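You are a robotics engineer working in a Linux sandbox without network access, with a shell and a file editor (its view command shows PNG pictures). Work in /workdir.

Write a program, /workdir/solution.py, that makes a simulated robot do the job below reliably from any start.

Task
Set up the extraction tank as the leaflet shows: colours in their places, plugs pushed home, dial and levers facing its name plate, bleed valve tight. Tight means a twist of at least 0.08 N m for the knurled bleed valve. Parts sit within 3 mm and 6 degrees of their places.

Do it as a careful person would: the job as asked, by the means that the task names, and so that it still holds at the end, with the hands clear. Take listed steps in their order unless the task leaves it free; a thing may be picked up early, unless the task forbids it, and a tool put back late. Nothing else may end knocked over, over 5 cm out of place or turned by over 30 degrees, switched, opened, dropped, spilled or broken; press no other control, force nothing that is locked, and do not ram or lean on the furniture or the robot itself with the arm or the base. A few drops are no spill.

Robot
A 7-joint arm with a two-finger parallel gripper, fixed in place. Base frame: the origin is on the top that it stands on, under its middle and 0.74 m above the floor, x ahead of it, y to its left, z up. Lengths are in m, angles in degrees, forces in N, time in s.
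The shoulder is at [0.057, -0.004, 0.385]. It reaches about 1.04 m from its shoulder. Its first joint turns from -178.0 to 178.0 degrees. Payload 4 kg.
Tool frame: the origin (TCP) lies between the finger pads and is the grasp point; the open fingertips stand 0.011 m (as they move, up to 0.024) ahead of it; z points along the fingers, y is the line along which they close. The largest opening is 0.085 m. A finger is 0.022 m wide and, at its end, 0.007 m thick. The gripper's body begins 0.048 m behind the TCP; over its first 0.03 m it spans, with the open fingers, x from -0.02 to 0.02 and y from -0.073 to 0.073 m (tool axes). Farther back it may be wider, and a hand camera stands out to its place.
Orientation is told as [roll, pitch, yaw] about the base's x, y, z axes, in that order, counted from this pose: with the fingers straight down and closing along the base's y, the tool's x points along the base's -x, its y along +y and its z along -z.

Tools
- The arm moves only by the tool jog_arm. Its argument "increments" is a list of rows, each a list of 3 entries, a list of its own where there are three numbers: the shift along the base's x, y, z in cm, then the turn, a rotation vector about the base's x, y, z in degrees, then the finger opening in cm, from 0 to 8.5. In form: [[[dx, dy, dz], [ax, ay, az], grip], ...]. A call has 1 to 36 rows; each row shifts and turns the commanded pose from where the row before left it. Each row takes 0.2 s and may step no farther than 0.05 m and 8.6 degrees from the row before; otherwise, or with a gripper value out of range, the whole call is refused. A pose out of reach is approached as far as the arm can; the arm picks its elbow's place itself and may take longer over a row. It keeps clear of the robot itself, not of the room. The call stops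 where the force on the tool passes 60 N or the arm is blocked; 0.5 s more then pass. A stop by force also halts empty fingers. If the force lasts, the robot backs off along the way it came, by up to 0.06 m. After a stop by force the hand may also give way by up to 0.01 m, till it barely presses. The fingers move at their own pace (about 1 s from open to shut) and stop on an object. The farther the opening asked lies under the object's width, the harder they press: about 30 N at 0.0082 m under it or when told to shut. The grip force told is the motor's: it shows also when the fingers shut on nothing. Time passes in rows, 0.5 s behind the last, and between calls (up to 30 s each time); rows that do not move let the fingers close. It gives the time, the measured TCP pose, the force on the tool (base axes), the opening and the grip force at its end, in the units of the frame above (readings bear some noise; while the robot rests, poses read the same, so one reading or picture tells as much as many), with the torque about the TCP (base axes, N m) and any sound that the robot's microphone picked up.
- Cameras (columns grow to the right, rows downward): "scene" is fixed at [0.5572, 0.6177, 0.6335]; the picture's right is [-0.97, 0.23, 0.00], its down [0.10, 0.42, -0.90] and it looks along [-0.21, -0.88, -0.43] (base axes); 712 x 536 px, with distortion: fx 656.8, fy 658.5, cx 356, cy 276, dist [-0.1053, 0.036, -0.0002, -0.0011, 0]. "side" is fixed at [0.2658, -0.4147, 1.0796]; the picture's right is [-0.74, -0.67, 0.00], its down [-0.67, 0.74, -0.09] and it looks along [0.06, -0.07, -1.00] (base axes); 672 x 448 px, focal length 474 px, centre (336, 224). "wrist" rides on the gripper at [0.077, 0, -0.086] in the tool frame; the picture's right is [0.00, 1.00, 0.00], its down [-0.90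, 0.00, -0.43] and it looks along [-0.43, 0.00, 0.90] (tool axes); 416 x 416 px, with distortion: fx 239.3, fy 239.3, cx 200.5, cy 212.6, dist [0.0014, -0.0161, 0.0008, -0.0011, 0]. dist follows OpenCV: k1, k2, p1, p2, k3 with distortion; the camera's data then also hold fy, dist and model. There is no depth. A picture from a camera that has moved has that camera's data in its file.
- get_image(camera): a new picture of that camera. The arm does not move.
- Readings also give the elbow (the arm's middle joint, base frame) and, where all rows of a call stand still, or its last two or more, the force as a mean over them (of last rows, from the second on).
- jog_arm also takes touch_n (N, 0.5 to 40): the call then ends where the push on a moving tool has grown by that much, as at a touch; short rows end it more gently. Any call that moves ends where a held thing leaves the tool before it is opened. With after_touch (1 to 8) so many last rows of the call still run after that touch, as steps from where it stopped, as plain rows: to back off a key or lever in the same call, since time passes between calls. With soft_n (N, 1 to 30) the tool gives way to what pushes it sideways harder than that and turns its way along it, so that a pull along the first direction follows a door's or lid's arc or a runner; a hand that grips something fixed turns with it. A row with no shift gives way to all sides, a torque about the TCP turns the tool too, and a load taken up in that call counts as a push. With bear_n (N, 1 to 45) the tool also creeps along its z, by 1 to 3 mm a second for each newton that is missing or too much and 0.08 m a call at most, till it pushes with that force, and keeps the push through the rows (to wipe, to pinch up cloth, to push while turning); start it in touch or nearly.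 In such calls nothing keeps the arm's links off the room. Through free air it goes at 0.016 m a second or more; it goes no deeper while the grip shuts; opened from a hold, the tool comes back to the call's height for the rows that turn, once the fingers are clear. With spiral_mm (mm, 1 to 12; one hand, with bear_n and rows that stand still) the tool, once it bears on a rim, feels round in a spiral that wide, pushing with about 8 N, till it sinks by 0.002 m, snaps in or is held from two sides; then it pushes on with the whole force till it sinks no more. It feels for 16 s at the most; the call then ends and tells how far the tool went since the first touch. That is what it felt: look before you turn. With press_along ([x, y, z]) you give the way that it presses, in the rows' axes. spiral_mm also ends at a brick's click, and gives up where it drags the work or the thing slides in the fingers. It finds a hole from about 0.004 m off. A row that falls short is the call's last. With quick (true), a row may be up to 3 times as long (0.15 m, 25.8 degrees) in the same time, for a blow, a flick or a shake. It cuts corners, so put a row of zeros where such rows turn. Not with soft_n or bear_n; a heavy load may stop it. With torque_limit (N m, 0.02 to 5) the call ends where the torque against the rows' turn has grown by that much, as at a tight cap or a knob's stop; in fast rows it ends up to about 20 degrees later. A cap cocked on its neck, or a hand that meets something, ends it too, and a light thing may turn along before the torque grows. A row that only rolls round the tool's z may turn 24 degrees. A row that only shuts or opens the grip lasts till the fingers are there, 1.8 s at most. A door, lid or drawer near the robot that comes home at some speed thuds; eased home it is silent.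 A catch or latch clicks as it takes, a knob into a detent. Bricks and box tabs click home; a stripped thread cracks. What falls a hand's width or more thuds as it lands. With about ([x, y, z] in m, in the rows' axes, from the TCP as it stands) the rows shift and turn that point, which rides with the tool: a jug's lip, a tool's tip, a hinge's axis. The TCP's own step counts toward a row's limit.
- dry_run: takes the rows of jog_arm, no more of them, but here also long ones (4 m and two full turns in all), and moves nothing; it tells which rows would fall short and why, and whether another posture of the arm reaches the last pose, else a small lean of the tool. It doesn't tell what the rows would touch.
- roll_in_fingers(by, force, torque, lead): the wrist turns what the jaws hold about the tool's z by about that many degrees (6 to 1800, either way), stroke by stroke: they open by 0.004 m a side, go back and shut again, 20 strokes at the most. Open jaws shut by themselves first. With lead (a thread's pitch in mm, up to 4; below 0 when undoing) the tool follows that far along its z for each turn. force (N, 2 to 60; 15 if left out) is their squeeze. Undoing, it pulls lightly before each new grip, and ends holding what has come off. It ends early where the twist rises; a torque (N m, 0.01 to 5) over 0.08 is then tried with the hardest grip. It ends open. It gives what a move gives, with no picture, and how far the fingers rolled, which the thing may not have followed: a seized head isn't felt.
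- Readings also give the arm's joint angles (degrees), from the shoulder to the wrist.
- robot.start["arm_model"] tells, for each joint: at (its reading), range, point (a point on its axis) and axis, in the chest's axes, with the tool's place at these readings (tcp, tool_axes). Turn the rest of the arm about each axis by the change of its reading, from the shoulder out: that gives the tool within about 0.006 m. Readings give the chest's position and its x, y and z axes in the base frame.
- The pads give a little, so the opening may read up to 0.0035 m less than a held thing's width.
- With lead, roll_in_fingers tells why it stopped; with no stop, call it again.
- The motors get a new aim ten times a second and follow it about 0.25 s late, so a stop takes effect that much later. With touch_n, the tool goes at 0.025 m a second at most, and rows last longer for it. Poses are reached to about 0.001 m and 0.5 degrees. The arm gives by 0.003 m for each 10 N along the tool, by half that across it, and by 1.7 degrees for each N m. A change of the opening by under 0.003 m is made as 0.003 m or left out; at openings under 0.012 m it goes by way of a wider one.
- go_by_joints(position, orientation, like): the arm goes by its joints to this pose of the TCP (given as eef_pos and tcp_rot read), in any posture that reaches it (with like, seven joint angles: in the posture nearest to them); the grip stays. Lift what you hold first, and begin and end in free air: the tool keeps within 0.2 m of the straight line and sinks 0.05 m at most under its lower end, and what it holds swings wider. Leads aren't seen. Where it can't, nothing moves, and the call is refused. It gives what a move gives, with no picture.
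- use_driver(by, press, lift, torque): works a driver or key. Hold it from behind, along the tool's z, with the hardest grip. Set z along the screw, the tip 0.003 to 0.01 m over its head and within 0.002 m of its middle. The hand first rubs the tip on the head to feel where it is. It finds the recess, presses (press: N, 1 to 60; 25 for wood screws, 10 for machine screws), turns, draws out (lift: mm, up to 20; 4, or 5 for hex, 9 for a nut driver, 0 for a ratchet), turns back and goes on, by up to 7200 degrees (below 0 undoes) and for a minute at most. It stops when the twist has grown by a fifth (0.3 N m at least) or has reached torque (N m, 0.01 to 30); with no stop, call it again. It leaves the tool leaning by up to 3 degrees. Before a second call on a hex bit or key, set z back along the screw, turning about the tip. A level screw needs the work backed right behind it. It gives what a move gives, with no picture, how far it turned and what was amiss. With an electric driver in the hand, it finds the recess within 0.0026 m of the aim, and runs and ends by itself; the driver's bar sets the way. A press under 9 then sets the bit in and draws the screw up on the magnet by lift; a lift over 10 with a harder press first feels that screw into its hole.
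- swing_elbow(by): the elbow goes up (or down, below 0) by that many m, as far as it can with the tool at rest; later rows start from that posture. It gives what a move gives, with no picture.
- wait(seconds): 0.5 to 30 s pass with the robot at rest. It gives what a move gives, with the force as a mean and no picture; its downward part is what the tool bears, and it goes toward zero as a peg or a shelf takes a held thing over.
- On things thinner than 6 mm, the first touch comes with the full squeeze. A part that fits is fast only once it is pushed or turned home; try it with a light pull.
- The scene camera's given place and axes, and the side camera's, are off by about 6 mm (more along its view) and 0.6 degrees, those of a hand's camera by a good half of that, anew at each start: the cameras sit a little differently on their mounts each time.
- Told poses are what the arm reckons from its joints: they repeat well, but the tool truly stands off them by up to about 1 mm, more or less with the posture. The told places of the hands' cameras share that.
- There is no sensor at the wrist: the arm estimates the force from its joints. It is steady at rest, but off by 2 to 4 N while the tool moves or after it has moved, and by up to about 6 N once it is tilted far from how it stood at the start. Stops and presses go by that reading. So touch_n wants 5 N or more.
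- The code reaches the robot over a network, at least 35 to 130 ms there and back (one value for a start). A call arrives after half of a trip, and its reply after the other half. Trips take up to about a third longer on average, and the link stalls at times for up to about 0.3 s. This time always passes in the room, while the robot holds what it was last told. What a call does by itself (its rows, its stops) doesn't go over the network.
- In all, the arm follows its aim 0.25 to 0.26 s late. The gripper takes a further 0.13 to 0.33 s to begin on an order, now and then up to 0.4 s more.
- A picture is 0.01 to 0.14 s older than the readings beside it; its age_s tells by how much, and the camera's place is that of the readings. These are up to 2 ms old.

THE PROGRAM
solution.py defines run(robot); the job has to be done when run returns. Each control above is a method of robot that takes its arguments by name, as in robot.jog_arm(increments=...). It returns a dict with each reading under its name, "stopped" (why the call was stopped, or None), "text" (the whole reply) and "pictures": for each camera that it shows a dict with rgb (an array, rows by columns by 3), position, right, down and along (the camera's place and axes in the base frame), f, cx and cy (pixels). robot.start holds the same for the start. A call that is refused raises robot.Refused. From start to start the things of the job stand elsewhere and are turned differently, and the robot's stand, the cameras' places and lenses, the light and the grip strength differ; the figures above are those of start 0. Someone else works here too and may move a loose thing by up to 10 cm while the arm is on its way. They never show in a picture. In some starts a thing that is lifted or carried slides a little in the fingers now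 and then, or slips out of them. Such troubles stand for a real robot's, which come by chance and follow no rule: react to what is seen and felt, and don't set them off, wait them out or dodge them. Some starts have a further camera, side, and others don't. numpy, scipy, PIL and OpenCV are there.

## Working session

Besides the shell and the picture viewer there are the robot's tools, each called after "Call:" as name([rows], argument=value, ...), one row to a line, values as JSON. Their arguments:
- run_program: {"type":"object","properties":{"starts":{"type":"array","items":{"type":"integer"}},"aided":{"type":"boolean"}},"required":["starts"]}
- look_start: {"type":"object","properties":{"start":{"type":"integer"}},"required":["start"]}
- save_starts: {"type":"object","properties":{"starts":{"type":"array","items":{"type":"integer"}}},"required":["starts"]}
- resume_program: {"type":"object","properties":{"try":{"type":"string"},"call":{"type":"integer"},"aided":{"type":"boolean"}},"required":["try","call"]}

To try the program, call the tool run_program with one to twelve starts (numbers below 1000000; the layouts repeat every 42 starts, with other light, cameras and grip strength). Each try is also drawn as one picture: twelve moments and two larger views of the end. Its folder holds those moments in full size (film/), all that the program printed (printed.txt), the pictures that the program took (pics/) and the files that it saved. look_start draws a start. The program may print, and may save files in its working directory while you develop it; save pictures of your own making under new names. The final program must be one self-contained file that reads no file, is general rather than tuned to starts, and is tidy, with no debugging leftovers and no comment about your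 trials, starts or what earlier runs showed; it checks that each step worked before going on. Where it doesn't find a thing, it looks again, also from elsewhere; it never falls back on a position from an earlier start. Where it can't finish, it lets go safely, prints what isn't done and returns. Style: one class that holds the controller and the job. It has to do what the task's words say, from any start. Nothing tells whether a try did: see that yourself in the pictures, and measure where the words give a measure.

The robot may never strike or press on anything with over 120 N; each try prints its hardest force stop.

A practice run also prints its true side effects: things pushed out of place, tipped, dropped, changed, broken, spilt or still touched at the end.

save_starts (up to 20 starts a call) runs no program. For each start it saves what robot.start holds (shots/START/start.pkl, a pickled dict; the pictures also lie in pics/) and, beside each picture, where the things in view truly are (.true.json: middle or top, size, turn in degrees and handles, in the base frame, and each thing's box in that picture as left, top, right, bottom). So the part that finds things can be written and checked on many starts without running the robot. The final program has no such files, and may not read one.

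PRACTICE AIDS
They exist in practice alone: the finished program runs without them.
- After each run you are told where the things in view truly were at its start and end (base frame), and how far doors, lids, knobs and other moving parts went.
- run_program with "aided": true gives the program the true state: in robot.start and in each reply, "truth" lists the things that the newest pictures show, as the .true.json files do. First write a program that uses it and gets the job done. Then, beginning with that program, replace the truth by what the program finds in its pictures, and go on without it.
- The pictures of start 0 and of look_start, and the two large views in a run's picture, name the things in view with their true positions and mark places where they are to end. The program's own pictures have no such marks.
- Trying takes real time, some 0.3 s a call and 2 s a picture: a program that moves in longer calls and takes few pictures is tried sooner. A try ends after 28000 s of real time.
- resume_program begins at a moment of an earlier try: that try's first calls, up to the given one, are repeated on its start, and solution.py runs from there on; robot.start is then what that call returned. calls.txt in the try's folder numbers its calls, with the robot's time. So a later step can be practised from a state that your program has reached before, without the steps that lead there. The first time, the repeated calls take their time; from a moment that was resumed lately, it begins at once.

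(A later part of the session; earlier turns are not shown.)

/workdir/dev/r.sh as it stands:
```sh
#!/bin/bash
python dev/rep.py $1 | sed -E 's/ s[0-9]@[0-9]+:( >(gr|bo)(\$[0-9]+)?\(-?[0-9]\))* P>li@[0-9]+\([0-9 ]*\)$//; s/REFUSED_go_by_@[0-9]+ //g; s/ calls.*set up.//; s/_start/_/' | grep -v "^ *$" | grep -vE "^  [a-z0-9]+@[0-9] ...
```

Call:
run_program(starts=[127,130,133,137,139,143,147,153,160,161,162,163])

```text
start 127: the program ran to its end; ended at 1592 s after 788 calls; force stops 0; side effects: none; picture: runs/039_start127/film.png
truly, at the start (base frame, m): extraction tank middle [0.595, 0.358, 0.036], turned -116.0 degrees; white tube rack middle [0.858, 0.382, 0.021], turned 174.0 degrees; teal tank lid middle [0.89, 0.222, 0.021], turned 82.0 degrees; red collection tube middle [0.263, 0.383, 0.025], turned 17.0 degrees; yellow collection tube middle [0.332, 0.215, 0.031], turned -179.0 degrees; blue collection tube middle [0.259, 0.317, 0.025], turned 26.0 degrees; vacuum gauge middle [0.427, 0.434, 0.014], turned -106.0 degrees; knurled bleed valve middle [0.339, 0.385, 0.024], turned -179.0 degrees; white stopcock middle [0.362, 0.175, 0.008], turned -77.0 degrees; red sorbent cartridge middle [0.298, 0.148, 0.012], turned -160.0 degrees; white stopcock middle [0.38, 0.32, 0.029], turned 1.0 degrees; yellow sorbent cartridge middle [0.438, 0.097, 0.01], turned -83.0 degrees; white stopcock middle [0.275, 0.239, 0.006], turned 128.0 degrees; blue sorbent cartridge middle [0.381, 0.272, 0.047], turned -179.0 degrees; cartridge board middle [0.38, 0.3, 0.012], turned -179.0 degrees
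truly, at the end (base frame, m): extraction tank middle [0.595, 0.358, 0.036], turned -116.0 degrees; white tube rack middle [0.597, 0.359, 0.025], turned -117.0 degrees; teal tank lid middle [0.596, 0.358, 0.08], turned -116.0 degrees; red collection tube middle [0.618, 0.4, 0.039], turned 11.0 degrees; yellow collection tube middle [0.597, 0.359, 0.039], turned 175.0 degrees; blue collection tube middle [0.577, 0.317, 0.039], turned 72.0 degrees; vacuum gauge middle [0.655, 0.403, 0.118], turned -116.0 degrees; knurled bleed valve middle [0.597, 0.284, 0.099], turned -173.0 degrees; white stopcock middle [0.591, 0.361, 0.104], turned -116.0 degrees; red sorbent cartridge middle [0.616, 0.399, 0.148], turned -176.0 degrees; white stopcock middle [0.571, 0.319, 0.104], turned -116.0 degrees; yellow sorbent cartridge middle [0.596, 0.358, 0.148], turned -146.0 degrees; white stopcock middle [0.611, 0.402, 0.104], turned -116.0 degrees; blue sorbent cartridge middle [0.576, 0.317, 0.148], turned 172.0 degrees; cartridge board middle [0.38, 0.3, 0.012], turned -179.0 degrees; lid board middle [0.829, 0.321, 0.003], turned -179.0 degrees
The extraction tank is set up.

start 130: the program ran to its end; ended at 1555 s after 747 calls; force stops 0; side effects: none; picture: runs/039_start130/film.png
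truly, at the start (base frame, m): extraction tank middle [0.616, -0.149, 0.036], turned 6.0 degrees; white tube rack middle [0.892, -0.253, 0.021], turned -145.0 degrees; teal tank lid middle [0.761, -0.384, 0.021], turned 108.0 degrees; red collection tube middle [0.417, -0.035, 0.031], turned 135.0 degrees; yellow collection tube middle [0.364, -0.072, 0.009], turned 137.0 degrees; blue collection tube middle [0.373, 0.056, 0.025], turned 79.0 degrees; vacuum gauge middle [0.566, 0.057, 0.043], turned 135.0 degrees; knurled bleed valve middle [0.509, 0.113, 0.024], turned 135.0 degrees; white stopcock middle [0.439, -0.018, 0.027], turned -132.0 degrees; red sorbent cartridge middle [0.319, -0.054, 0.01], turned -102.0 degrees; white stopcock middle [0.342, 0.034, 0.006], turned 40.0 degrees; yellow sorbent cartridge middle [0.415, -0.097, 0.014], turned -33.0 degrees; white stopcock middle [0.444, 0.117, 0.008], turned 124.0 degrees; blue sorbent cartridge middle [0.465, 0.167, 0.01], turned 123.0 degrees; leaflet middle [0.383, -0.365, 0.133], turned 133.0 degrees; cartridge board middle [0.477, 0.025, 0.012], turned 135.0 degrees
truly, at the end (base frame, m): extraction tank middle [0.616, -0.149, 0.036], turned 6.0 degrees; white tube rack middle [0.616, -0.15, 0.025], turned -174.0 degrees; teal tank lid middle [0.615, -0.148, 0.08], turned 6.0 degrees; red collection tube middle [0.571, -0.155, 0.039], turned 141.0 degrees; yellow collection tube middle [0.617, -0.15, 0.039], turned 107.0 degrees; blue collection tube middle [0.662, -0.145, 0.039], turned 79.0 degrees; vacuum gauge middle [0.546, -0.122, 0.118], turned 6.0 degrees; knurled bleed valve middle [0.678, -0.109, 0.099], turned 141.0 degrees; white stopcock middle [0.57, -0.159, 0.104], turned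 6.0 degrees; red sorbent cartridge middle [0.569, -0.153, 0.148], turned -53.0 degrees; white stopcock middle [0.616, -0.154, 0.104], turned 5.0 degrees; yellow sorbent cartridge middle [0.615, -0.148, 0.148], turned 103.0 degrees; white stopcock middle [0.662, -0.149, 0.104], turned 6.0 degrees; blue sorbent cartridge middle [0.661, -0.144, 0.147], turned 65.0 degrees; leaflet middle [0.383, -0.365, 0.133], turned 133.0 degrees; lid board middle [0.803, -0.3, 0.003], turned 135.0 degrees
The extraction tank is set up.

start 133: the program ran to its end; ended at 1386 s after 680 calls; force stops 0; side effects: none; picture: runs/039_start133/film.png
truly, at the start (base frame, m): extraction tank middle [0.691, -0.154, 0.036], turned -63.0 degrees; white tube rack middle [0.828, -0.338, 0.021], turned 138.0 degrees; teal tank lid middle [0.744, -0.461, 0.021], turned -47.0 degrees; red collection tube middle [0.343, -0.015, 0.009], turned -137.0 degrees; yellow collection tube middle [0.339, -0.121, 0.025], turned 64.0 degrees; blue collection tube middle [0.388, -0.142, 0.025], turned -128.0 degrees; vacuum gauge middle [0.496, 0.126, 0.012], turned -11.0 degrees; knurled bleed valve middle [0.509, 0.042, 0.024], turned 135.0 degrees; white stopcock middle [0.415, -0.173, 0.008], turned -161.0 degrees; red sorbent cartridge middle [0.632, 0.039, 0.01], turned -155.0 degrees; white stopcock middle [0.491, -0.032, 0.029], turned -45.0 degrees; yellow sorbent cartridge middle [0.416, 0.064, 0.01], turned -5.0 degrees; white stopcock middle [0.322, -0.061, 0.006], turned -113.0 degrees; blue sorbent cartridge middle [0.358, 0.035, 0.01], turned 99.0 degrees; cartridge board middle [0.477, -0.046, 0.012], turned 135.0 degrees
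truly, at the end (base frame, m): extraction tank middle [0.691, -0.154, 0.036], turned -63.0 degrees; white tube rack middle [0.692, -0.153, 0.025], turned 117.0 degrees; teal tank lid middle [0.692, -0.155, 0.08], turned -63.0 degrees; yellow collection tube middle [0.693, -0.154, 0.039], turned 65.0 degrees; blue collection tube middle [0.714, -0.194, 0.039], turned -121.0 degrees; vacuum gauge middle [0.691, -0.081, 0.118], turned -62.0 degrees; knurled bleed valve middle [0.752, -0.198, 0.099], turned 130.0 degrees; white stopcock middle [0.687, -0.157, 0.104], turned -62.0 degrees; red sorbent cartridge middle [0.671, -0.114, 0.148], turned 11.0 degrees; white stopcock middle [0.708, -0.198, 0.104], turned -62.0 degrees; yellow sorbent cartridge middle [0.692, -0.155, 0.148], turned 53.0 degrees; white stopcock middle [0.666, -0.117, 0.104], turned -63.0 degrees; blue sorbent cartridge middle [0.714, -0.195, 0.148], turned 74.0 degrees; lid board middle [0.784, -0.386, 0.003], turned 138.0 degrees; cartridge board middle [0.477, -0.046, 0.012], turned 135.0 degrees; leaflet middle [0.3, -0.382, 0.133], turned 136.0 degrees
The extraction tank is set up.

start 137: the program ran to its end; ended at 1596 s after 787 calls; force stops 0; side effects: none; picture: runs/039_start137/film.png
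truly, at the start (base frame, m): extraction tank middle [0.585, -0.312, 0.036], turned -130.0 degrees; white tube rack middle [0.861, -0.387, 0.021], turned 121.0 degrees; teal tank lid middle [0.723, -0.447, 0.021], turned 120.0 degrees; red collection tube middle [0.331, -0.183, 0.009], turned 130.0 degrees; yellow collection tube middle [0.263, -0.104, 0.025], turned -142.0 degrees; blue collection tube middle [0.327, -0.083, 0.031], turned 146.0 degrees; vacuum gauge middle [0.535, -0.059, 0.043], turned 132.0 degrees; knurled bleed valve middle [0.482, 0.001, 0.024], turned 132.0 degrees; white stopcock middle [0.359, -0.209, 0.006], turned 175.0 degrees; red sorbent cartridge middle [0.297, -0.165, 0.01], turned 86.0 degrees; white stopcock middle [0.412, 0.016, 0.006], turned 132.0 degrees; yellow sorbent cartridge middle [0.458, -0.142, 0.047], turned 132.0 degrees; white stopcock middle [0.382, -0.01, 0.006], turned -56.0 degrees; blue sorbent cartridge middle [0.456, 0.047, 0.014], turned 114.0 degrees; leaflet middle [0.317, -0.487, 0.133], turned 139.0 degrees; cartridge board middle [0.445, -0.086, 0.012], turned 132.0 degrees
truly, at the end (base frame, m): extraction tank middle [0.585, -0.312, 0.036], turned -130.0 degrees; white tube rack middle [0.584, -0.311, 0.025], turned 50.0 degrees; teal tank lid middle [0.585, -0.312, 0.08], turned -130.0 degrees; red collection tube middle [0.614, -0.277, 0.039], turned -162.0 degrees; yellow collection tube middle [0.585, -0.312, 0.039], turned -141.0 degrees; blue collection tube middle [0.555, -0.346, 0.039], turned 155.0 degrees; vacuum gauge middle [0.653, -0.283, 0.118], turned -130.0 degrees; knurled bleed valve middle [0.568, -0.384, 0.099], turned 133.0 degrees; white stopcock middle [0.58, -0.309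, 0.104], turned -130.0 degrees; red sorbent cartridge middle [0.614, -0.277, 0.148], turned 144.0 degrees; white stopcock middle [0.61, -0.274, 0.104], turned -130.0 degrees; yellow sorbent cartridge middle [0.585, -0.312, 0.148], turned 137.0 degrees; white stopcock middle [0.551, -0.344, 0.104], turned -131.0 degrees; blue sorbent cartridge middle [0.555, -0.348, 0.148], turned -112.0 degrees; cartridge board middle [0.444, -0.087, 0.012], turned 132.0 degrees; leaflet middle [0.317, -0.487, 0.133], turned 139.0 degrees
The extraction tank is set up.

start 139: the program ran to its end; ended at 1417 s after 687 calls; force stops 0; side effects: none; picture: runs/039_start139/film.png
truly, at the start (base frame, m): extraction tank middle [0.746, -0.139, 0.036], turned 56.0 degrees; white tube rack middle [0.933, -0.348, 0.021], turned -50.0 degrees; teal tank lid middle [0.794, -0.385, 0.021], turned 139.0 degrees; red collection tube middle [0.446, -0.154, 0.025], turned 176.0 degrees; yellow collection tube middle [0.417, -0.035, 0.031], turned 135.0 degrees; blue collection tube middle [0.406, -0.088, 0.025], turned -48.0 degrees; vacuum gauge middle [0.634, 0.069, 0.013], turned -119.0 degrees; knurled bleed valve middle [0.544, 0.078, 0.024], turned 135.0 degrees; white stopcock middle [0.358, -0.018, 0.006], turned 50.0 degrees; red sorbent cartridge middle [0.431, 0.096, 0.01], turned -49.0 degrees; white stopcock middle [0.526, 0.003, 0.029], turned -45.0 degrees; yellow sorbent cartridge middle [0.511, -0.091, 0.046], turned 108.0 degrees; white stopcock middle [0.492, 0.1, 0.01], turned -171.0 degrees; blue sorbent cartridge middle [0.408, 0.045, 0.012], turned -155.0 degrees; cartridge board middle [0.513, -0.01, 0.012], turned 135.0 degrees
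truly, at the end (base frame, m): extraction tank middle [0.746, -0.139, 0.036], turned 56.0 degrees; white tube rack middle [0.746, -0.14, 0.025], turned 56.0 degrees; teal tank lid middle [0.747, -0.139, 0.08], turned 56.0 degrees; red collection tube middle [0.721, -0.177, 0.039], turned 169.0 degrees; yellow collection tube middle [0.747, -0.14, 0.039], turned 131.0 degrees; blue collection tube middle [0.772, -0.103, 0.039], turned -47.0 degrees; vacuum gauge middle [0.683, -0.175, 0.118], turned 56.0 degrees; knurled bleed valve middle [0.757, -0.066, 0.099], turned 145.0 degrees; white stopcock middle [0.752, -0.143, 0.104], turned 55.0 degrees; red sorbent cartridge middle [0.721, -0.177, 0.148], turned -21.0 degrees; white stopcock middle [0.778, -0.105, 0.104], turned 55.0 degrees; yellow sorbent cartridge middle [0.748, -0.14, 0.148], turned 113.0 degrees; white stopcock middle [0.726, -0.18, 0.104], turned 56.0 degrees; blue sorbent cartridge middle [0.773, -0.101, 0.148], turned 149.0 degrees; lid board middle [0.831, -0.343, 0.003], turned 139.0 degrees; cartridge board middle [0.512, -0.01, 0.012], turned 135.0 degrees
The extraction tank is set up.

start 143: the program ran to its end; ended at 1823 s after 824 calls; force stops 0; side effects: none; picture: runs/039_start143/film.png
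truly, at the start (base frame, m): extraction tank middle [0.689, -0.145, 0.036], turned -23.0 degrees; white tube rack middle [0.927, -0.296, 0.021], turned 99.0 degrees; teal tank lid middle [0.812, -0.395, 0.021], turned 126.0 degrees; red collection tube middle [0.546, 0.164, 0.009], turned -14.0 degrees; yellow collection tube middle [0.371, 0.02, 0.009], turned 36.0 degrees; blue collection tube middle [0.488, -0.106, 0.031], turned 135.0 degrees; vacuum gauge middle [0.601, 0.021, 0.043], turned 135.0 degrees; knurled bleed valve middle [0.544, 0.078, 0.024], turned 135.0 degrees; white stopcock middle [0.471, 0.11, 0.006], turned 123.0 degrees; red sorbent cartridge middle [0.417, -0.107, 0.014], turned -173.0 degrees; white stopcock middle [0.446, 0.081, 0.006], turned 83.0 degrees; yellow sorbent cartridge middle [0.65, 0.051, 0.01], turned 36.0 degrees; white stopcock middle [0.442, -0.156, 0.006], turned 154.0 degrees; blue sorbent cartridge middle [0.361, -0.049, 0.014], turned 144.0 degrees; cartridge board middle [0.513, -0.01, 0.012], turned 135.0 degrees
truly, at the end (base frame, m): extraction tank middle [0.689, -0.145, 0.036], turned -22.0 degrees; white tube rack middle [0.69, -0.144, 0.025], turned 158.0 degrees; teal tank lid middle [0.69, -0.145, 0.08], turned -22.0 degrees; red collection tube middle [0.647, -0.127, 0.039], turned -111.0 degrees; yellow collection tube middle [0.69, -0.144, 0.039], turned -7.0 degrees; blue collection tube middle [0.733, -0.162, 0.039], turned 129.0 degrees; vacuum gauge middle [0.642, -0.089, 0.118], turned -22.0 degrees; knurled bleed valve middle [0.764, -0.14, 0.099], turned 153.0 degrees; white stopcock middle [0.688, -0.15, 0.104], turned -23.0 degrees; red sorbent cartridge middle [0.648, -0.127, 0.148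], turned -115.0 degrees; white stopcock middle [0.731, -0.168, 0.104], turned -21.0 degrees; yellow sorbent cartridge middle [0.69, -0.145, 0.148], turned -24.0 degrees; white stopcock middle [0.646, -0.133, 0.104], turned -23.0 degrees; blue sorbent cartridge middle [0.733, -0.162, 0.147], turned -67.0 degrees; cartridge board middle [0.513, -0.01, 0.012], turned 135.0 degrees; leaflet middle [0.369, -0.342, 0.133], turned 141.0 degrees
The extraction tank is set up.

start 147: the program ran to its end; ended at 1729 s after 824 calls; force stops 0; side effects: none; picture: runs/039_start147/film.png
truly, at the start (base frame, m): extraction tank middle [0.564, -0.223, 0.036], turned 167.0 degrees; white tube rack middle [0.805, -0.319, 0.021], turned 133.0 degrees; teal tank lid middle [0.718, -0.401, 0.021], turned 133.0 degrees; red collection tube middle [0.346, -0.106, 0.031], turned 135.0 degrees; yellow collection tube middle [0.261, -0.111, 0.009], turned 136.0 degrees; blue collection tube middle [0.382, -0.141, 0.031], turned 135.0 degrees; vacuum gauge middle [0.551, 0.025, 0.017], turned -129.0 degrees; knurled bleed valve middle [0.438, 0.043, 0.024], turned 135.0 degrees; white stopcock middle [0.326, -0.148, 0.009], turned -95.0 degrees; red sorbent cartridge middle [0.297, 0.006, 0.012], turned 106.0 degrees; white stopcock middle [0.385, -0.071, 0.029], turned -17.0 degrees; yellow sorbent cartridge middle [0.215, -0.017, 0.01], turned 120.0 degrees; white stopcock middle [0.401, 0.085, 0.008], turned 102.0 degrees; blue sorbent cartridge middle [0.335, -0.184, 0.01], turned 157.0 degrees; cartridge board middle [0.407, -0.046, 0.012], turned 135.0 degrees; leaflet middle [0.33, -0.437, 0.133], turned 128.0 degrees
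truly, at the end (base frame, m): extraction tank middle [0.564, -0.223, 0.036], turned 167.0 degrees; white tube rack middle [0.563, -0.222, 0.025], turned 167.0 degrees; teal tank lid middle [0.564, -0.223, 0.08], turned 167.0 degrees; red collection tube middle [0.607, -0.232, 0.039], turned 125.0 degrees; yellow collection tube middle [0.564, -0.222, 0.039], turned -178.0 degrees; blue collection tube middle [0.517, -0.212, 0.039], turned 125.0 degrees; vacuum gauge middle [0.621, -0.269, 0.118], turned 167.0 degrees; knurled bleed valve middle [0.492, -0.24, 0.099], turned 141.0 degrees; white stopcock middle [0.61, -0.227, 0.104], turned 167.0 degrees; red sorbent cartridge middle [0.609, -0.233, 0.148], turned 107.0 degrees; white stopcock middle [0.52, -0.207, 0.104], turned 167.0 degrees; yellow sorbent cartridge middle [0.564, -0.223, 0.147], turned -105.0 degrees; white stopcock middle [0.565, -0.217, 0.104], turned 166.0 degrees; blue sorbent cartridge middle [0.518, -0.212, 0.148], turned 99.0 degrees; cartridge board middle [0.407, -0.046, 0.012], turned 135.0 degrees; lid board middle [0.758, -0.364, 0.003], turned 133.0 degrees
The extraction tank is set up.

start 153: the simulator could not run this start; take another

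start 160: the program ran to its end; ended at 1995 s after 1061 calls; force stops 0; side effects: none; picture: runs/039_start160/film.png
truly, at the start (base frame, m): extraction tank middle [0.511, -0.195, 0.036], turned 30.0 degrees; white tube rack middle [0.818, -0.357, 0.021], turned 44.0 degrees; teal tank lid middle [0.697, -0.47, 0.021], turned 127.0 degrees; red collection tube middle [0.348, -0.106, 0.031], turned 135.0 degrees; yellow collection tube middle [0.237, -0.091, 0.025], turned 94.0 degrees; blue collection tube middle [0.383, -0.142, 0.031], turned 135.0 degrees; vacuum gauge middle [0.296, -0.146, 0.011], turned 152.0 degrees; knurled bleed valve middle [0.44, 0.042, 0.024], turned 135.0 degrees; white stopcock middle [0.457, -0.068, 0.029], turned -45.0 degrees; red sorbent cartridge middle [0.412, 0.105, 0.01], turned 99.0 degrees; white stopcock middle [0.52, 0.038, 0.006], turned 23.0 degrees; yellow sorbent cartridge middle [0.423, -0.102, 0.047], turned 135.0 degrees; white stopcock middle [0.333, -0.18, 0.006], turned -178.0 degrees; blue sorbent cartridge middle [0.245, 0.056, 0.01], turned 133.0 degrees; leaflet middle [0.364, -0.407, 0.133], turned 135.0 degrees; cartridge board middle [0.408, -0.046, 0.012], turned 135.0 degrees
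truly, at the end (base frame, m): extraction tank middle [0.511, -0.195, 0.036], turned 30.0 degrees; white tube rack middle [0.511, -0.195, 0.025], turned 31.0 degrees; teal tank lid middle [0.512, -0.195, 0.08], turned 31.0 degrees; red collection tube middle [0.472, -0.219, 0.039], turned 138.0 degrees; yellow collection tube middle [0.512, -0.195, 0.039], turned 98.0 degrees; blue collection tube middle [0.55, -0.171, 0.039], turned 129.0 degrees; vacuum gauge middle [0.438, -0.2, 0.118], turned 31.0 degrees; knurled bleed valve middle [0.552, -0.133, 0.099], turned -96.0 degrees; white stopcock middle [0.475, -0.223, 0.104], turned 31.0 degrees; red sorbent cartridge middle [0.473, -0.218, 0.148], turned 68.0 degrees; white stopcock middle [0.555, -0.176, 0.104], turned 31.0 degrees; yellow sorbent cartridge middle [0.513, -0.194, 0.148], turned 134.0 degrees; white stopcock middle [0.515, -0.199, 0.104], turned 32.0 degrees; blue sorbent cartridge middle [0.552, -0.171, 0.148], turned -149.0 degrees; leaflet middle [0.364, -0.407, 0.133], turned 135.0 degrees; lid board middle [0.724, -0.389, 0.003], turned 129.0 degrees
The extraction tank is set up.

start 161: the program ran to its end; ended at 1922 s after 877 calls; force stops 0; side effects: none; picture: runs/039_start161/film.png
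truly, at the start (base frame, m): extraction tank middle [0.617, 0.295, 0.036], turned -67.0 degrees; white tube rack middle [0.86, 0.371, 0.021], turned 15.0 degrees; teal tank lid middle [0.898, 0.21, 0.021], turned -180.0 degrees; red collection tube middle [0.26, 0.26, 0.009], turned -90.0 degrees; yellow collection tube middle [0.275, 0.435, 0.025], turned 85.0 degrees; blue collection tube middle [0.367, 0.145, 0.009], turned 2.0 degrees; vacuum gauge middle [0.403, 0.442, 0.013], turned -113.0 degrees; knurled bleed valve middle [0.33, 0.39, 0.024], turned 180.0 degrees; white stopcock middle [0.42, 0.324, 0.029], turned 0.0 degrees; red sorbent cartridge middle [0.224, 0.2, 0.01], turned 9.0 degrees; white stopcock middle [0.37, 0.324, 0.029], turned 0.0 degrees; yellow sorbent cartridge middle [0.448, 0.099, 0.01], turned 107.0 degrees; white stopcock middle [0.248, 0.335, 0.006], turned -1.0 degrees; blue sorbent cartridge middle [0.321, 0.451, 0.01], turned 90.0 degrees; cartridge board middle [0.37, 0.305, 0.012], turned 180.0 degrees
truly, at the end (base frame, m): extraction tank middle [0.617, 0.295, 0.036], turned -67.0 degrees; white tube rack middle [0.618, 0.295, 0.025], turned -67.0 degrees; teal tank lid middle [0.617, 0.294, 0.08], turned -68.0 degrees; red collection tube middle [0.602, 0.337, 0.039], turned -164.0 degrees; yellow collection tube middle [0.618, 0.295, 0.039], turned 81.0 degrees; blue collection tube middle [0.636, 0.252, 0.039], turned -97.0 degrees; vacuum gauge middle [0.623, 0.368, 0.118], turned -67.0 degrees; knurled bleed valve middle [0.673, 0.246, 0.099], turned -180.0 degrees; white stopcock middle [0.612, 0.292, 0.104], turned -67.0 degrees; red sorbent cartridge middle [0.6, 0.337, 0.148], turned -49.0 degrees; white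 stopcock middle [0.63, 0.25, 0.103], turned -67.0 degrees; yellow sorbent cartridge middle [0.617, 0.295, 0.148], turned -40.0 degrees; white stopcock middle [0.594, 0.335, 0.104], turned -68.0 degrees; blue sorbent cartridge middle [0.635, 0.252, 0.148], turned -45.0 degrees; cartridge board middle [0.371, 0.304, 0.012], turned 180.0 degrees; lid board middle [0.827, 0.278, 0.003], turned 175.0 degrees
The extraction tank is set up.

start 162: the program ran to its end; ended at 1351 s after 673 calls; force stops 0; side effects: none; picture: runs/039_start162/film.png
truly, at the start (base frame, m): extraction tank middle [0.644, -0.21, 0.036], turned -41.0 degrees; white tube rack middle [0.842, -0.396, 0.021], turned 160.0 degrees; teal tank lid middle [0.731, -0.496, 0.021], turned 139.0 degrees; red collection tube middle [0.28, -0.13, 0.025], turned 92.0 degrees; yellow collection tube middle [0.3, -0.086, 0.025], turned 25.0 degrees; blue collection tube middle [0.417, -0.177, 0.031], turned 135.0 degrees; vacuum gauge middle [0.551, -0.003, 0.014], turned -151.0 degrees; knurled bleed valve middle [0.474, 0.007, 0.024], turned 135.0 degrees; white stopcock middle [0.346, -0.178, 0.006], turned 64.0 degrees; red sorbent cartridge middle [0.387, -0.066, 0.047], turned 135.0 degrees; white stopcock middle [0.456, -0.068, 0.029], turned -45.0 degrees; yellow sorbent cartridge middle [0.446, 0.07, 0.012], turned 98.0 degrees; white stopcock middle [0.41, 0.017, 0.008], turned 111.0 degrees; blue sorbent cartridge middle [0.301, 0.028, 0.01], turned 141.0 degrees; leaflet middle [0.294, -0.447, 0.133], turned 150.0 degrees; cartridge board middle [0.442, -0.081, 0.012], turned 135.0 degrees
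truly, at the end (base frame, m): extraction tank middle [0.644, -0.21, 0.036], turned -41.0 degrees; white tube rack middle [0.644, -0.211, 0.025], turned 139.0 degrees; teal tank lid middle [0.645, -0.21, 0.08], turned -42.0 degrees; red collection tube middle [0.61, -0.181, 0.039], turned 87.0 degrees; yellow collection tube middle [0.644, -0.211, 0.039], turned 102.0 degrees; blue collection tube middle [0.678, -0.242, 0.039], turned 131.0 degrees; vacuum gauge middle [0.617, -0.142, 0.118], turned -42.0 degrees; knurled bleed valve middle [0.716, -0.229, 0.099], turned 137.0 degrees; white stopcock middle [0.675, -0.245, 0.104], turned -42.0 degrees; red sorbent cartridge middle [0.611, -0.18, 0.148], turned 110.0 degrees; white stopcock middle [0.641, -0.215, 0.104], turned -42.0 degrees; yellow sorbent cartridge middle [0.645, -0.21, 0.148], turned -130.0 degrees; white stopcock middle [0.607, -0.184, 0.104], turned -41.0 degrees; blue sorbent cartridge middle [0.679, -0.241, 0.148], turned 113.0 degrees; lid board middle [0.767, -0.454, 0.003], turned 139.0 degrees; cartridge board middle [0.441, -0.081, 0.012], turned 135.0 degrees
The extraction tank is set up.

start 163: the program ran to its end; ended at 1672 s after 828 calls; force stops 0; side effects: none; picture: runs/039_start163/film.png
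truly, at the start (base frame, m): extraction tank middle [0.594, 0.239, 0.036], turned -166.0 degrees; white tube rack middle [0.873, 0.385, 0.021], turned 6.0 degrees; teal tank lid middle [0.898, 0.247, 0.021], turned 4.0 degrees; red collection tube middle [0.402, 0.159, 0.025], turned -163.0 degrees; yellow collection tube middle [0.256, 0.219, 0.009], turned 90.0 degrees; blue collection tube middle [0.141, 0.267, 0.025], turned 178.0 degrees; vacuum gauge middle [0.41, 0.39, 0.043], turned -180.0 degrees; knurled bleed valve middle [0.33, 0.39, 0.024], turned -180.0 degrees; white stopcock middle [0.422, 0.452, 0.006], turned 43.0 degrees; red sorbent cartridge middle [0.268, 0.426, 0.01], turned 15.0 degrees; white stopcock middle [0.271, 0.294, 0.006], turned -63.0 degrees; yellow sorbent cartridge middle [0.42, 0.277, 0.047], turned -180.0 degrees; white stopcock middle [0.273, 0.173, 0.006], turned 93.0 degrees; blue sorbent cartridge middle [0.37, 0.277, 0.047], turned -180.0 degrees; cartridge board middle [0.37, 0.305, 0.012], turned -180.0 degrees
truly, at the end (base frame, m): extraction tank middle [0.594, 0.239, 0.036], turned -166.0 degrees; white tube rack middle [0.594, 0.238, 0.025], turned 14.0 degrees; teal tank lid middle [0.594, 0.238, 0.08], turned -166.0 degrees; red collection tube middle [0.64, 0.248, 0.039], turned -157.0 degrees; yellow collection tube middle [0.595, 0.238, 0.039], turned -84.0 degrees; blue collection tube middle [0.55, 0.227, 0.039], turned 179.0 degrees; vacuum gauge middle [0.666, 0.222, 0.118], turned -166.0 degrees; knurled bleed valve middle [0.537, 0.191, 0.099], turned 175.0 degrees; white stopcock middle [0.548, 0.233, 0.104], turned -166.0 degrees; red sorbent cartridge middle [0.639, 0.249, 0.148], turned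 93.0 degrees; white stopcock middle [0.637, 0.255, 0.104], turned -166.0 degrees; yellow sorbent cartridge middle [0.594, 0.239, 0.148], turned 118.0 degrees; white stopcock middle [0.592, 0.244, 0.104], turned -166.0 degrees; blue sorbent cartridge middle [0.549, 0.227, 0.148], turned -176.0 degrees; cartridge board middle [0.371, 0.303, 0.012], turned 180.0 degrees; lid board middle [0.828, 0.313, 0.003], turned 177.0 degrees
The extraction tank is set up.
```

```bash
cd /workdir; ls runs | grep 039; ls runs/039_start153 2>/dev/null; tail -5 runs/039_start153/log.txt 2>/dev/null | cut -c1-200; dev/r.sh 039; grep -l "hardest press" runs/039*/log.txt; for r in runs/039*; do grep "SNAP.*end" $r/log.txt; done
```

```text
039_start127
039_start130
039_start133
039_start137
039_start139
039_start143
039_start147
039_start160
039_start161
039_start162
039_start163
039_127 786
  btu@150: HUNT_blue_tube@146 >bo(-2) >ra(-0)
  lid@228: HUNT_lid@242 shove_True@242 >gr(-1) >ta(-0)
  gauge@309: P>bo@377(11x -2..8) >li(1)
039_130 745
  rack@25: HUNT_rack@38 shove_True@38 >gr(-0) >ta(-0)
039_133 678
  bca@620: P>li@662(8 6)
039_137 786
  s1@300: >bca:gr(-0) >s3:gr$49(0) >gr(-0) >bo(-2) P>li@462(7 10 8)
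039_139 685
  rack@25: OFF_40_[-1.6_-@39 >gr(-1) >ta(-0)
039_143 821
  rack@25: HUNT_rack@38 shove_True@38 >gr(-0) >ta(0)
  rtu@105: P>bo@136(12 -2) >ra(1)
  valve@321: LEFT@335 HUNT_valve@339 >li(3)
  s2@482: >gr(-1) OFF_523_[-24.4@521 LEFT@523 HUNT_stopcock_@527 >bo(-2) P>li@601(8 9 7)
039_147 823
  ytu@112: >gr(1) P>ra@182(24 26 25 0)
  s1@322: MISS>bca:bo@346() >bca:bo(-2) HUNT_stopcock_@383 shove_True@383 >gr(0) >gr(-0) >gr(-0) >bo(-2) >li(7)
039_160 1060
  rack@25: HUNT_rack@38 shove_True@38 >gr(-0) >ta(-0)
  gauge@229: >bo(-2) MISS>li@351(17x 13..14) MISS>li@461(24x 13..18) WAYDOWN@463 >gr(7) >li(1)
  valve@516: OFF_531_[-46.1@530 THUD@531 HUNT_valve@535 >bo(-2) >li(3)
  s2@650: >gr(-0) >gr(-0) LEFT@717 HUNT_stopcock_@721 >gr(-1) P>li@796(8 8 6)
  rca@912: MISS>li@928() >li(2)
039_161 873
  btu@177: HUNT_blue_tube@172 >gr(-0) P>ra@259(25 27 26 2)
  gauge@296: MISS>bo@384(17x 2..8) P>bo@446(12x 1..4) HUNT_gauge@446 >bo(-1) >li(1)
  yca@777: MISS>li@792() >li(4)
039_162 672
  gauge@206: P>bo@242(8 8 -2) >li(1)
039_163 824
  valve@304: NOTAKE@300 P>li@354(8 11 9 4)
  s1@358: >gr$50(-1) >bo(-2) P>li@454(8 9 8)
  s2@458: >gr(-0) MISS>li$46@531(8 9 6) WAYDOWN@533 LEFT@547 HUNT_stopcock_@551 >li$53(6)
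SNAP 786 end cpu 218
SNAP 745 end cpu 203
SNAP 678 end cpu 192
SNAP 786 end cpu 227
SNAP 685 end cpu 188
SNAP 821 end cpu 256
SNAP 823 end cpu 389
SNAP 1060 end cpu 249
SNAP 873 end cpu 342
SNAP 672 end cpu 176
SNAP 824 end cpu 289
```

```bash
cd /workdir; awk '/install gauge/,/install valve/' runs/039_start160/log.txt | grep -v "^    " | cut -c1-170 | grep -v peck | head -70; grep -A200 "install gauge" runs/039_start160/log.txt | grep -c peck
```

```text
SNAP 229 install gauge cpu 138
SNAP 229 locate gauge cpu 138
  search 236 gauge 2 False  
  confirm 236 gauge 2 True 0.88 
  touch_up board [0.2 0.4] sup 0.63 
  confirm 236 stopcock 2 2 True 1.17 
 choose gauge  -> board cost 26.8 w41.4 pick30 place52 cam+ tip [-0.2 -5.  36.7]
  search 240 gauge 3 False  
  confirm 240 gauge 3 True 0.89 
  grip 245 59 
 take True
  load 252 0.67 slid [0. 0. 0.] [0. 0. 0.] 
  touch_up board [ 0.5 -0.2] sup 0.52 
SNAP 252 lower cpu 153
  goal [507.5  -4.6  64.3]
 put True
SNAP 259 locate gauge cpu 153
  search 265 gauge 2 False  
  confirm 265 gauge 2 True 0.92 
  touch_up board [-1.2 -0.5] sup 0.33 
  search 265 stopcock 1 2 False  
  confirm 265 stopcock 1 2 True 0.90 
  search 265 stopcock 3 2 False  
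  confirm 265 stopcock 3 2 True 0.97 
 choose gauge  -> lid cost 3.4 w19.8 pick2 place0 cam- tip [-0.  0. 44.]
  confirm 267 gauge 3 True 1.01 
  grip 272 32 
 take True
  touch_up lid [0.6 0. ] sup 0.80 
  load 280 0.51 slid [4.3 0.2 2.9] [ 0.3  7.3 -0.3] 
  touch_up lid [-0.4 -0. ] sup 0.80 
SNAP 280 lower cpu 166
  goal [ 438.7 -199.1  156.3]
  load 286 0.58 slid [0. 0. 0.] [0. 0. 0.] 
  load 311 0.62 slid [0. 0. 0.] [0. 0. 0.] 
  load 352 0.55 slid [0. 0. 0.] [0. 0. 0.] 
 put False
SNAP 352 locate lid cpu 167
  confirm 357 lid 2 True 1.06 
 choose gauge  -> lid cost 1.4 w19.8 pick1 place7 cam- tip [-2.5  0.4 47.5]
  touch_up lid [ 0.2 -0.6] sup 0.75 
  load 363 0.65 slid [0. 0. 0.] [0. 0. 0.] 
  touch_up lid [-0.   0.3] sup 0.79 
SNAP 363 lower cpu 169
  goal [ 438.9 -199.2  156.3]
  load 368 0.66 slid [0. 0. 0.] [0. 0. 0.] 
  load 393 0.66 slid [0. 0. 0.] [0. 0. 0.] 
  load 462 0.58 slid [ 0.8 -0.2  3.6] [-0.1  0.5  0.3] 
 put False
SNAP 462 locate lid cpu 170
  confirm 467 lid 2 True 0.93 
 WAYDOWN
 choose gauge  -> ground cost 18.2 w19.8 pick1 place45 cam+ tip [-2.7  0.2 51.2]
  load 470 0.46 slid [0. 0. 0.] [0. 0. 0.] 
SNAP 470 lower cpu 171
  goal [ 576.8 -311.5   48.7]
 put True
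SNAP 478 locate gauge cpu 171
  search 485 gauge 2 True 1.00 
  confirm 485 gauge 2 True 1.00 
 choose gauge  -> lid cost 13.4 w19.8 pick30 place39 cam- tip [ 5.5  0.  38.9]
  confirm 488 gauge 3 True 1.04 
  grip 493 75 
 take True
  touch_up lid [ 0.1 -0.5] sup 0.63 
  load 502 0.65 slid [0. 0. 0.] [0. 0. 0.] 
  touch_up lid [ 0.2 -0.2] sup 0.63 
SNAP 502 lower cpu 177
  goal [ 457.  -189.4  143.2]
 put True
26
```

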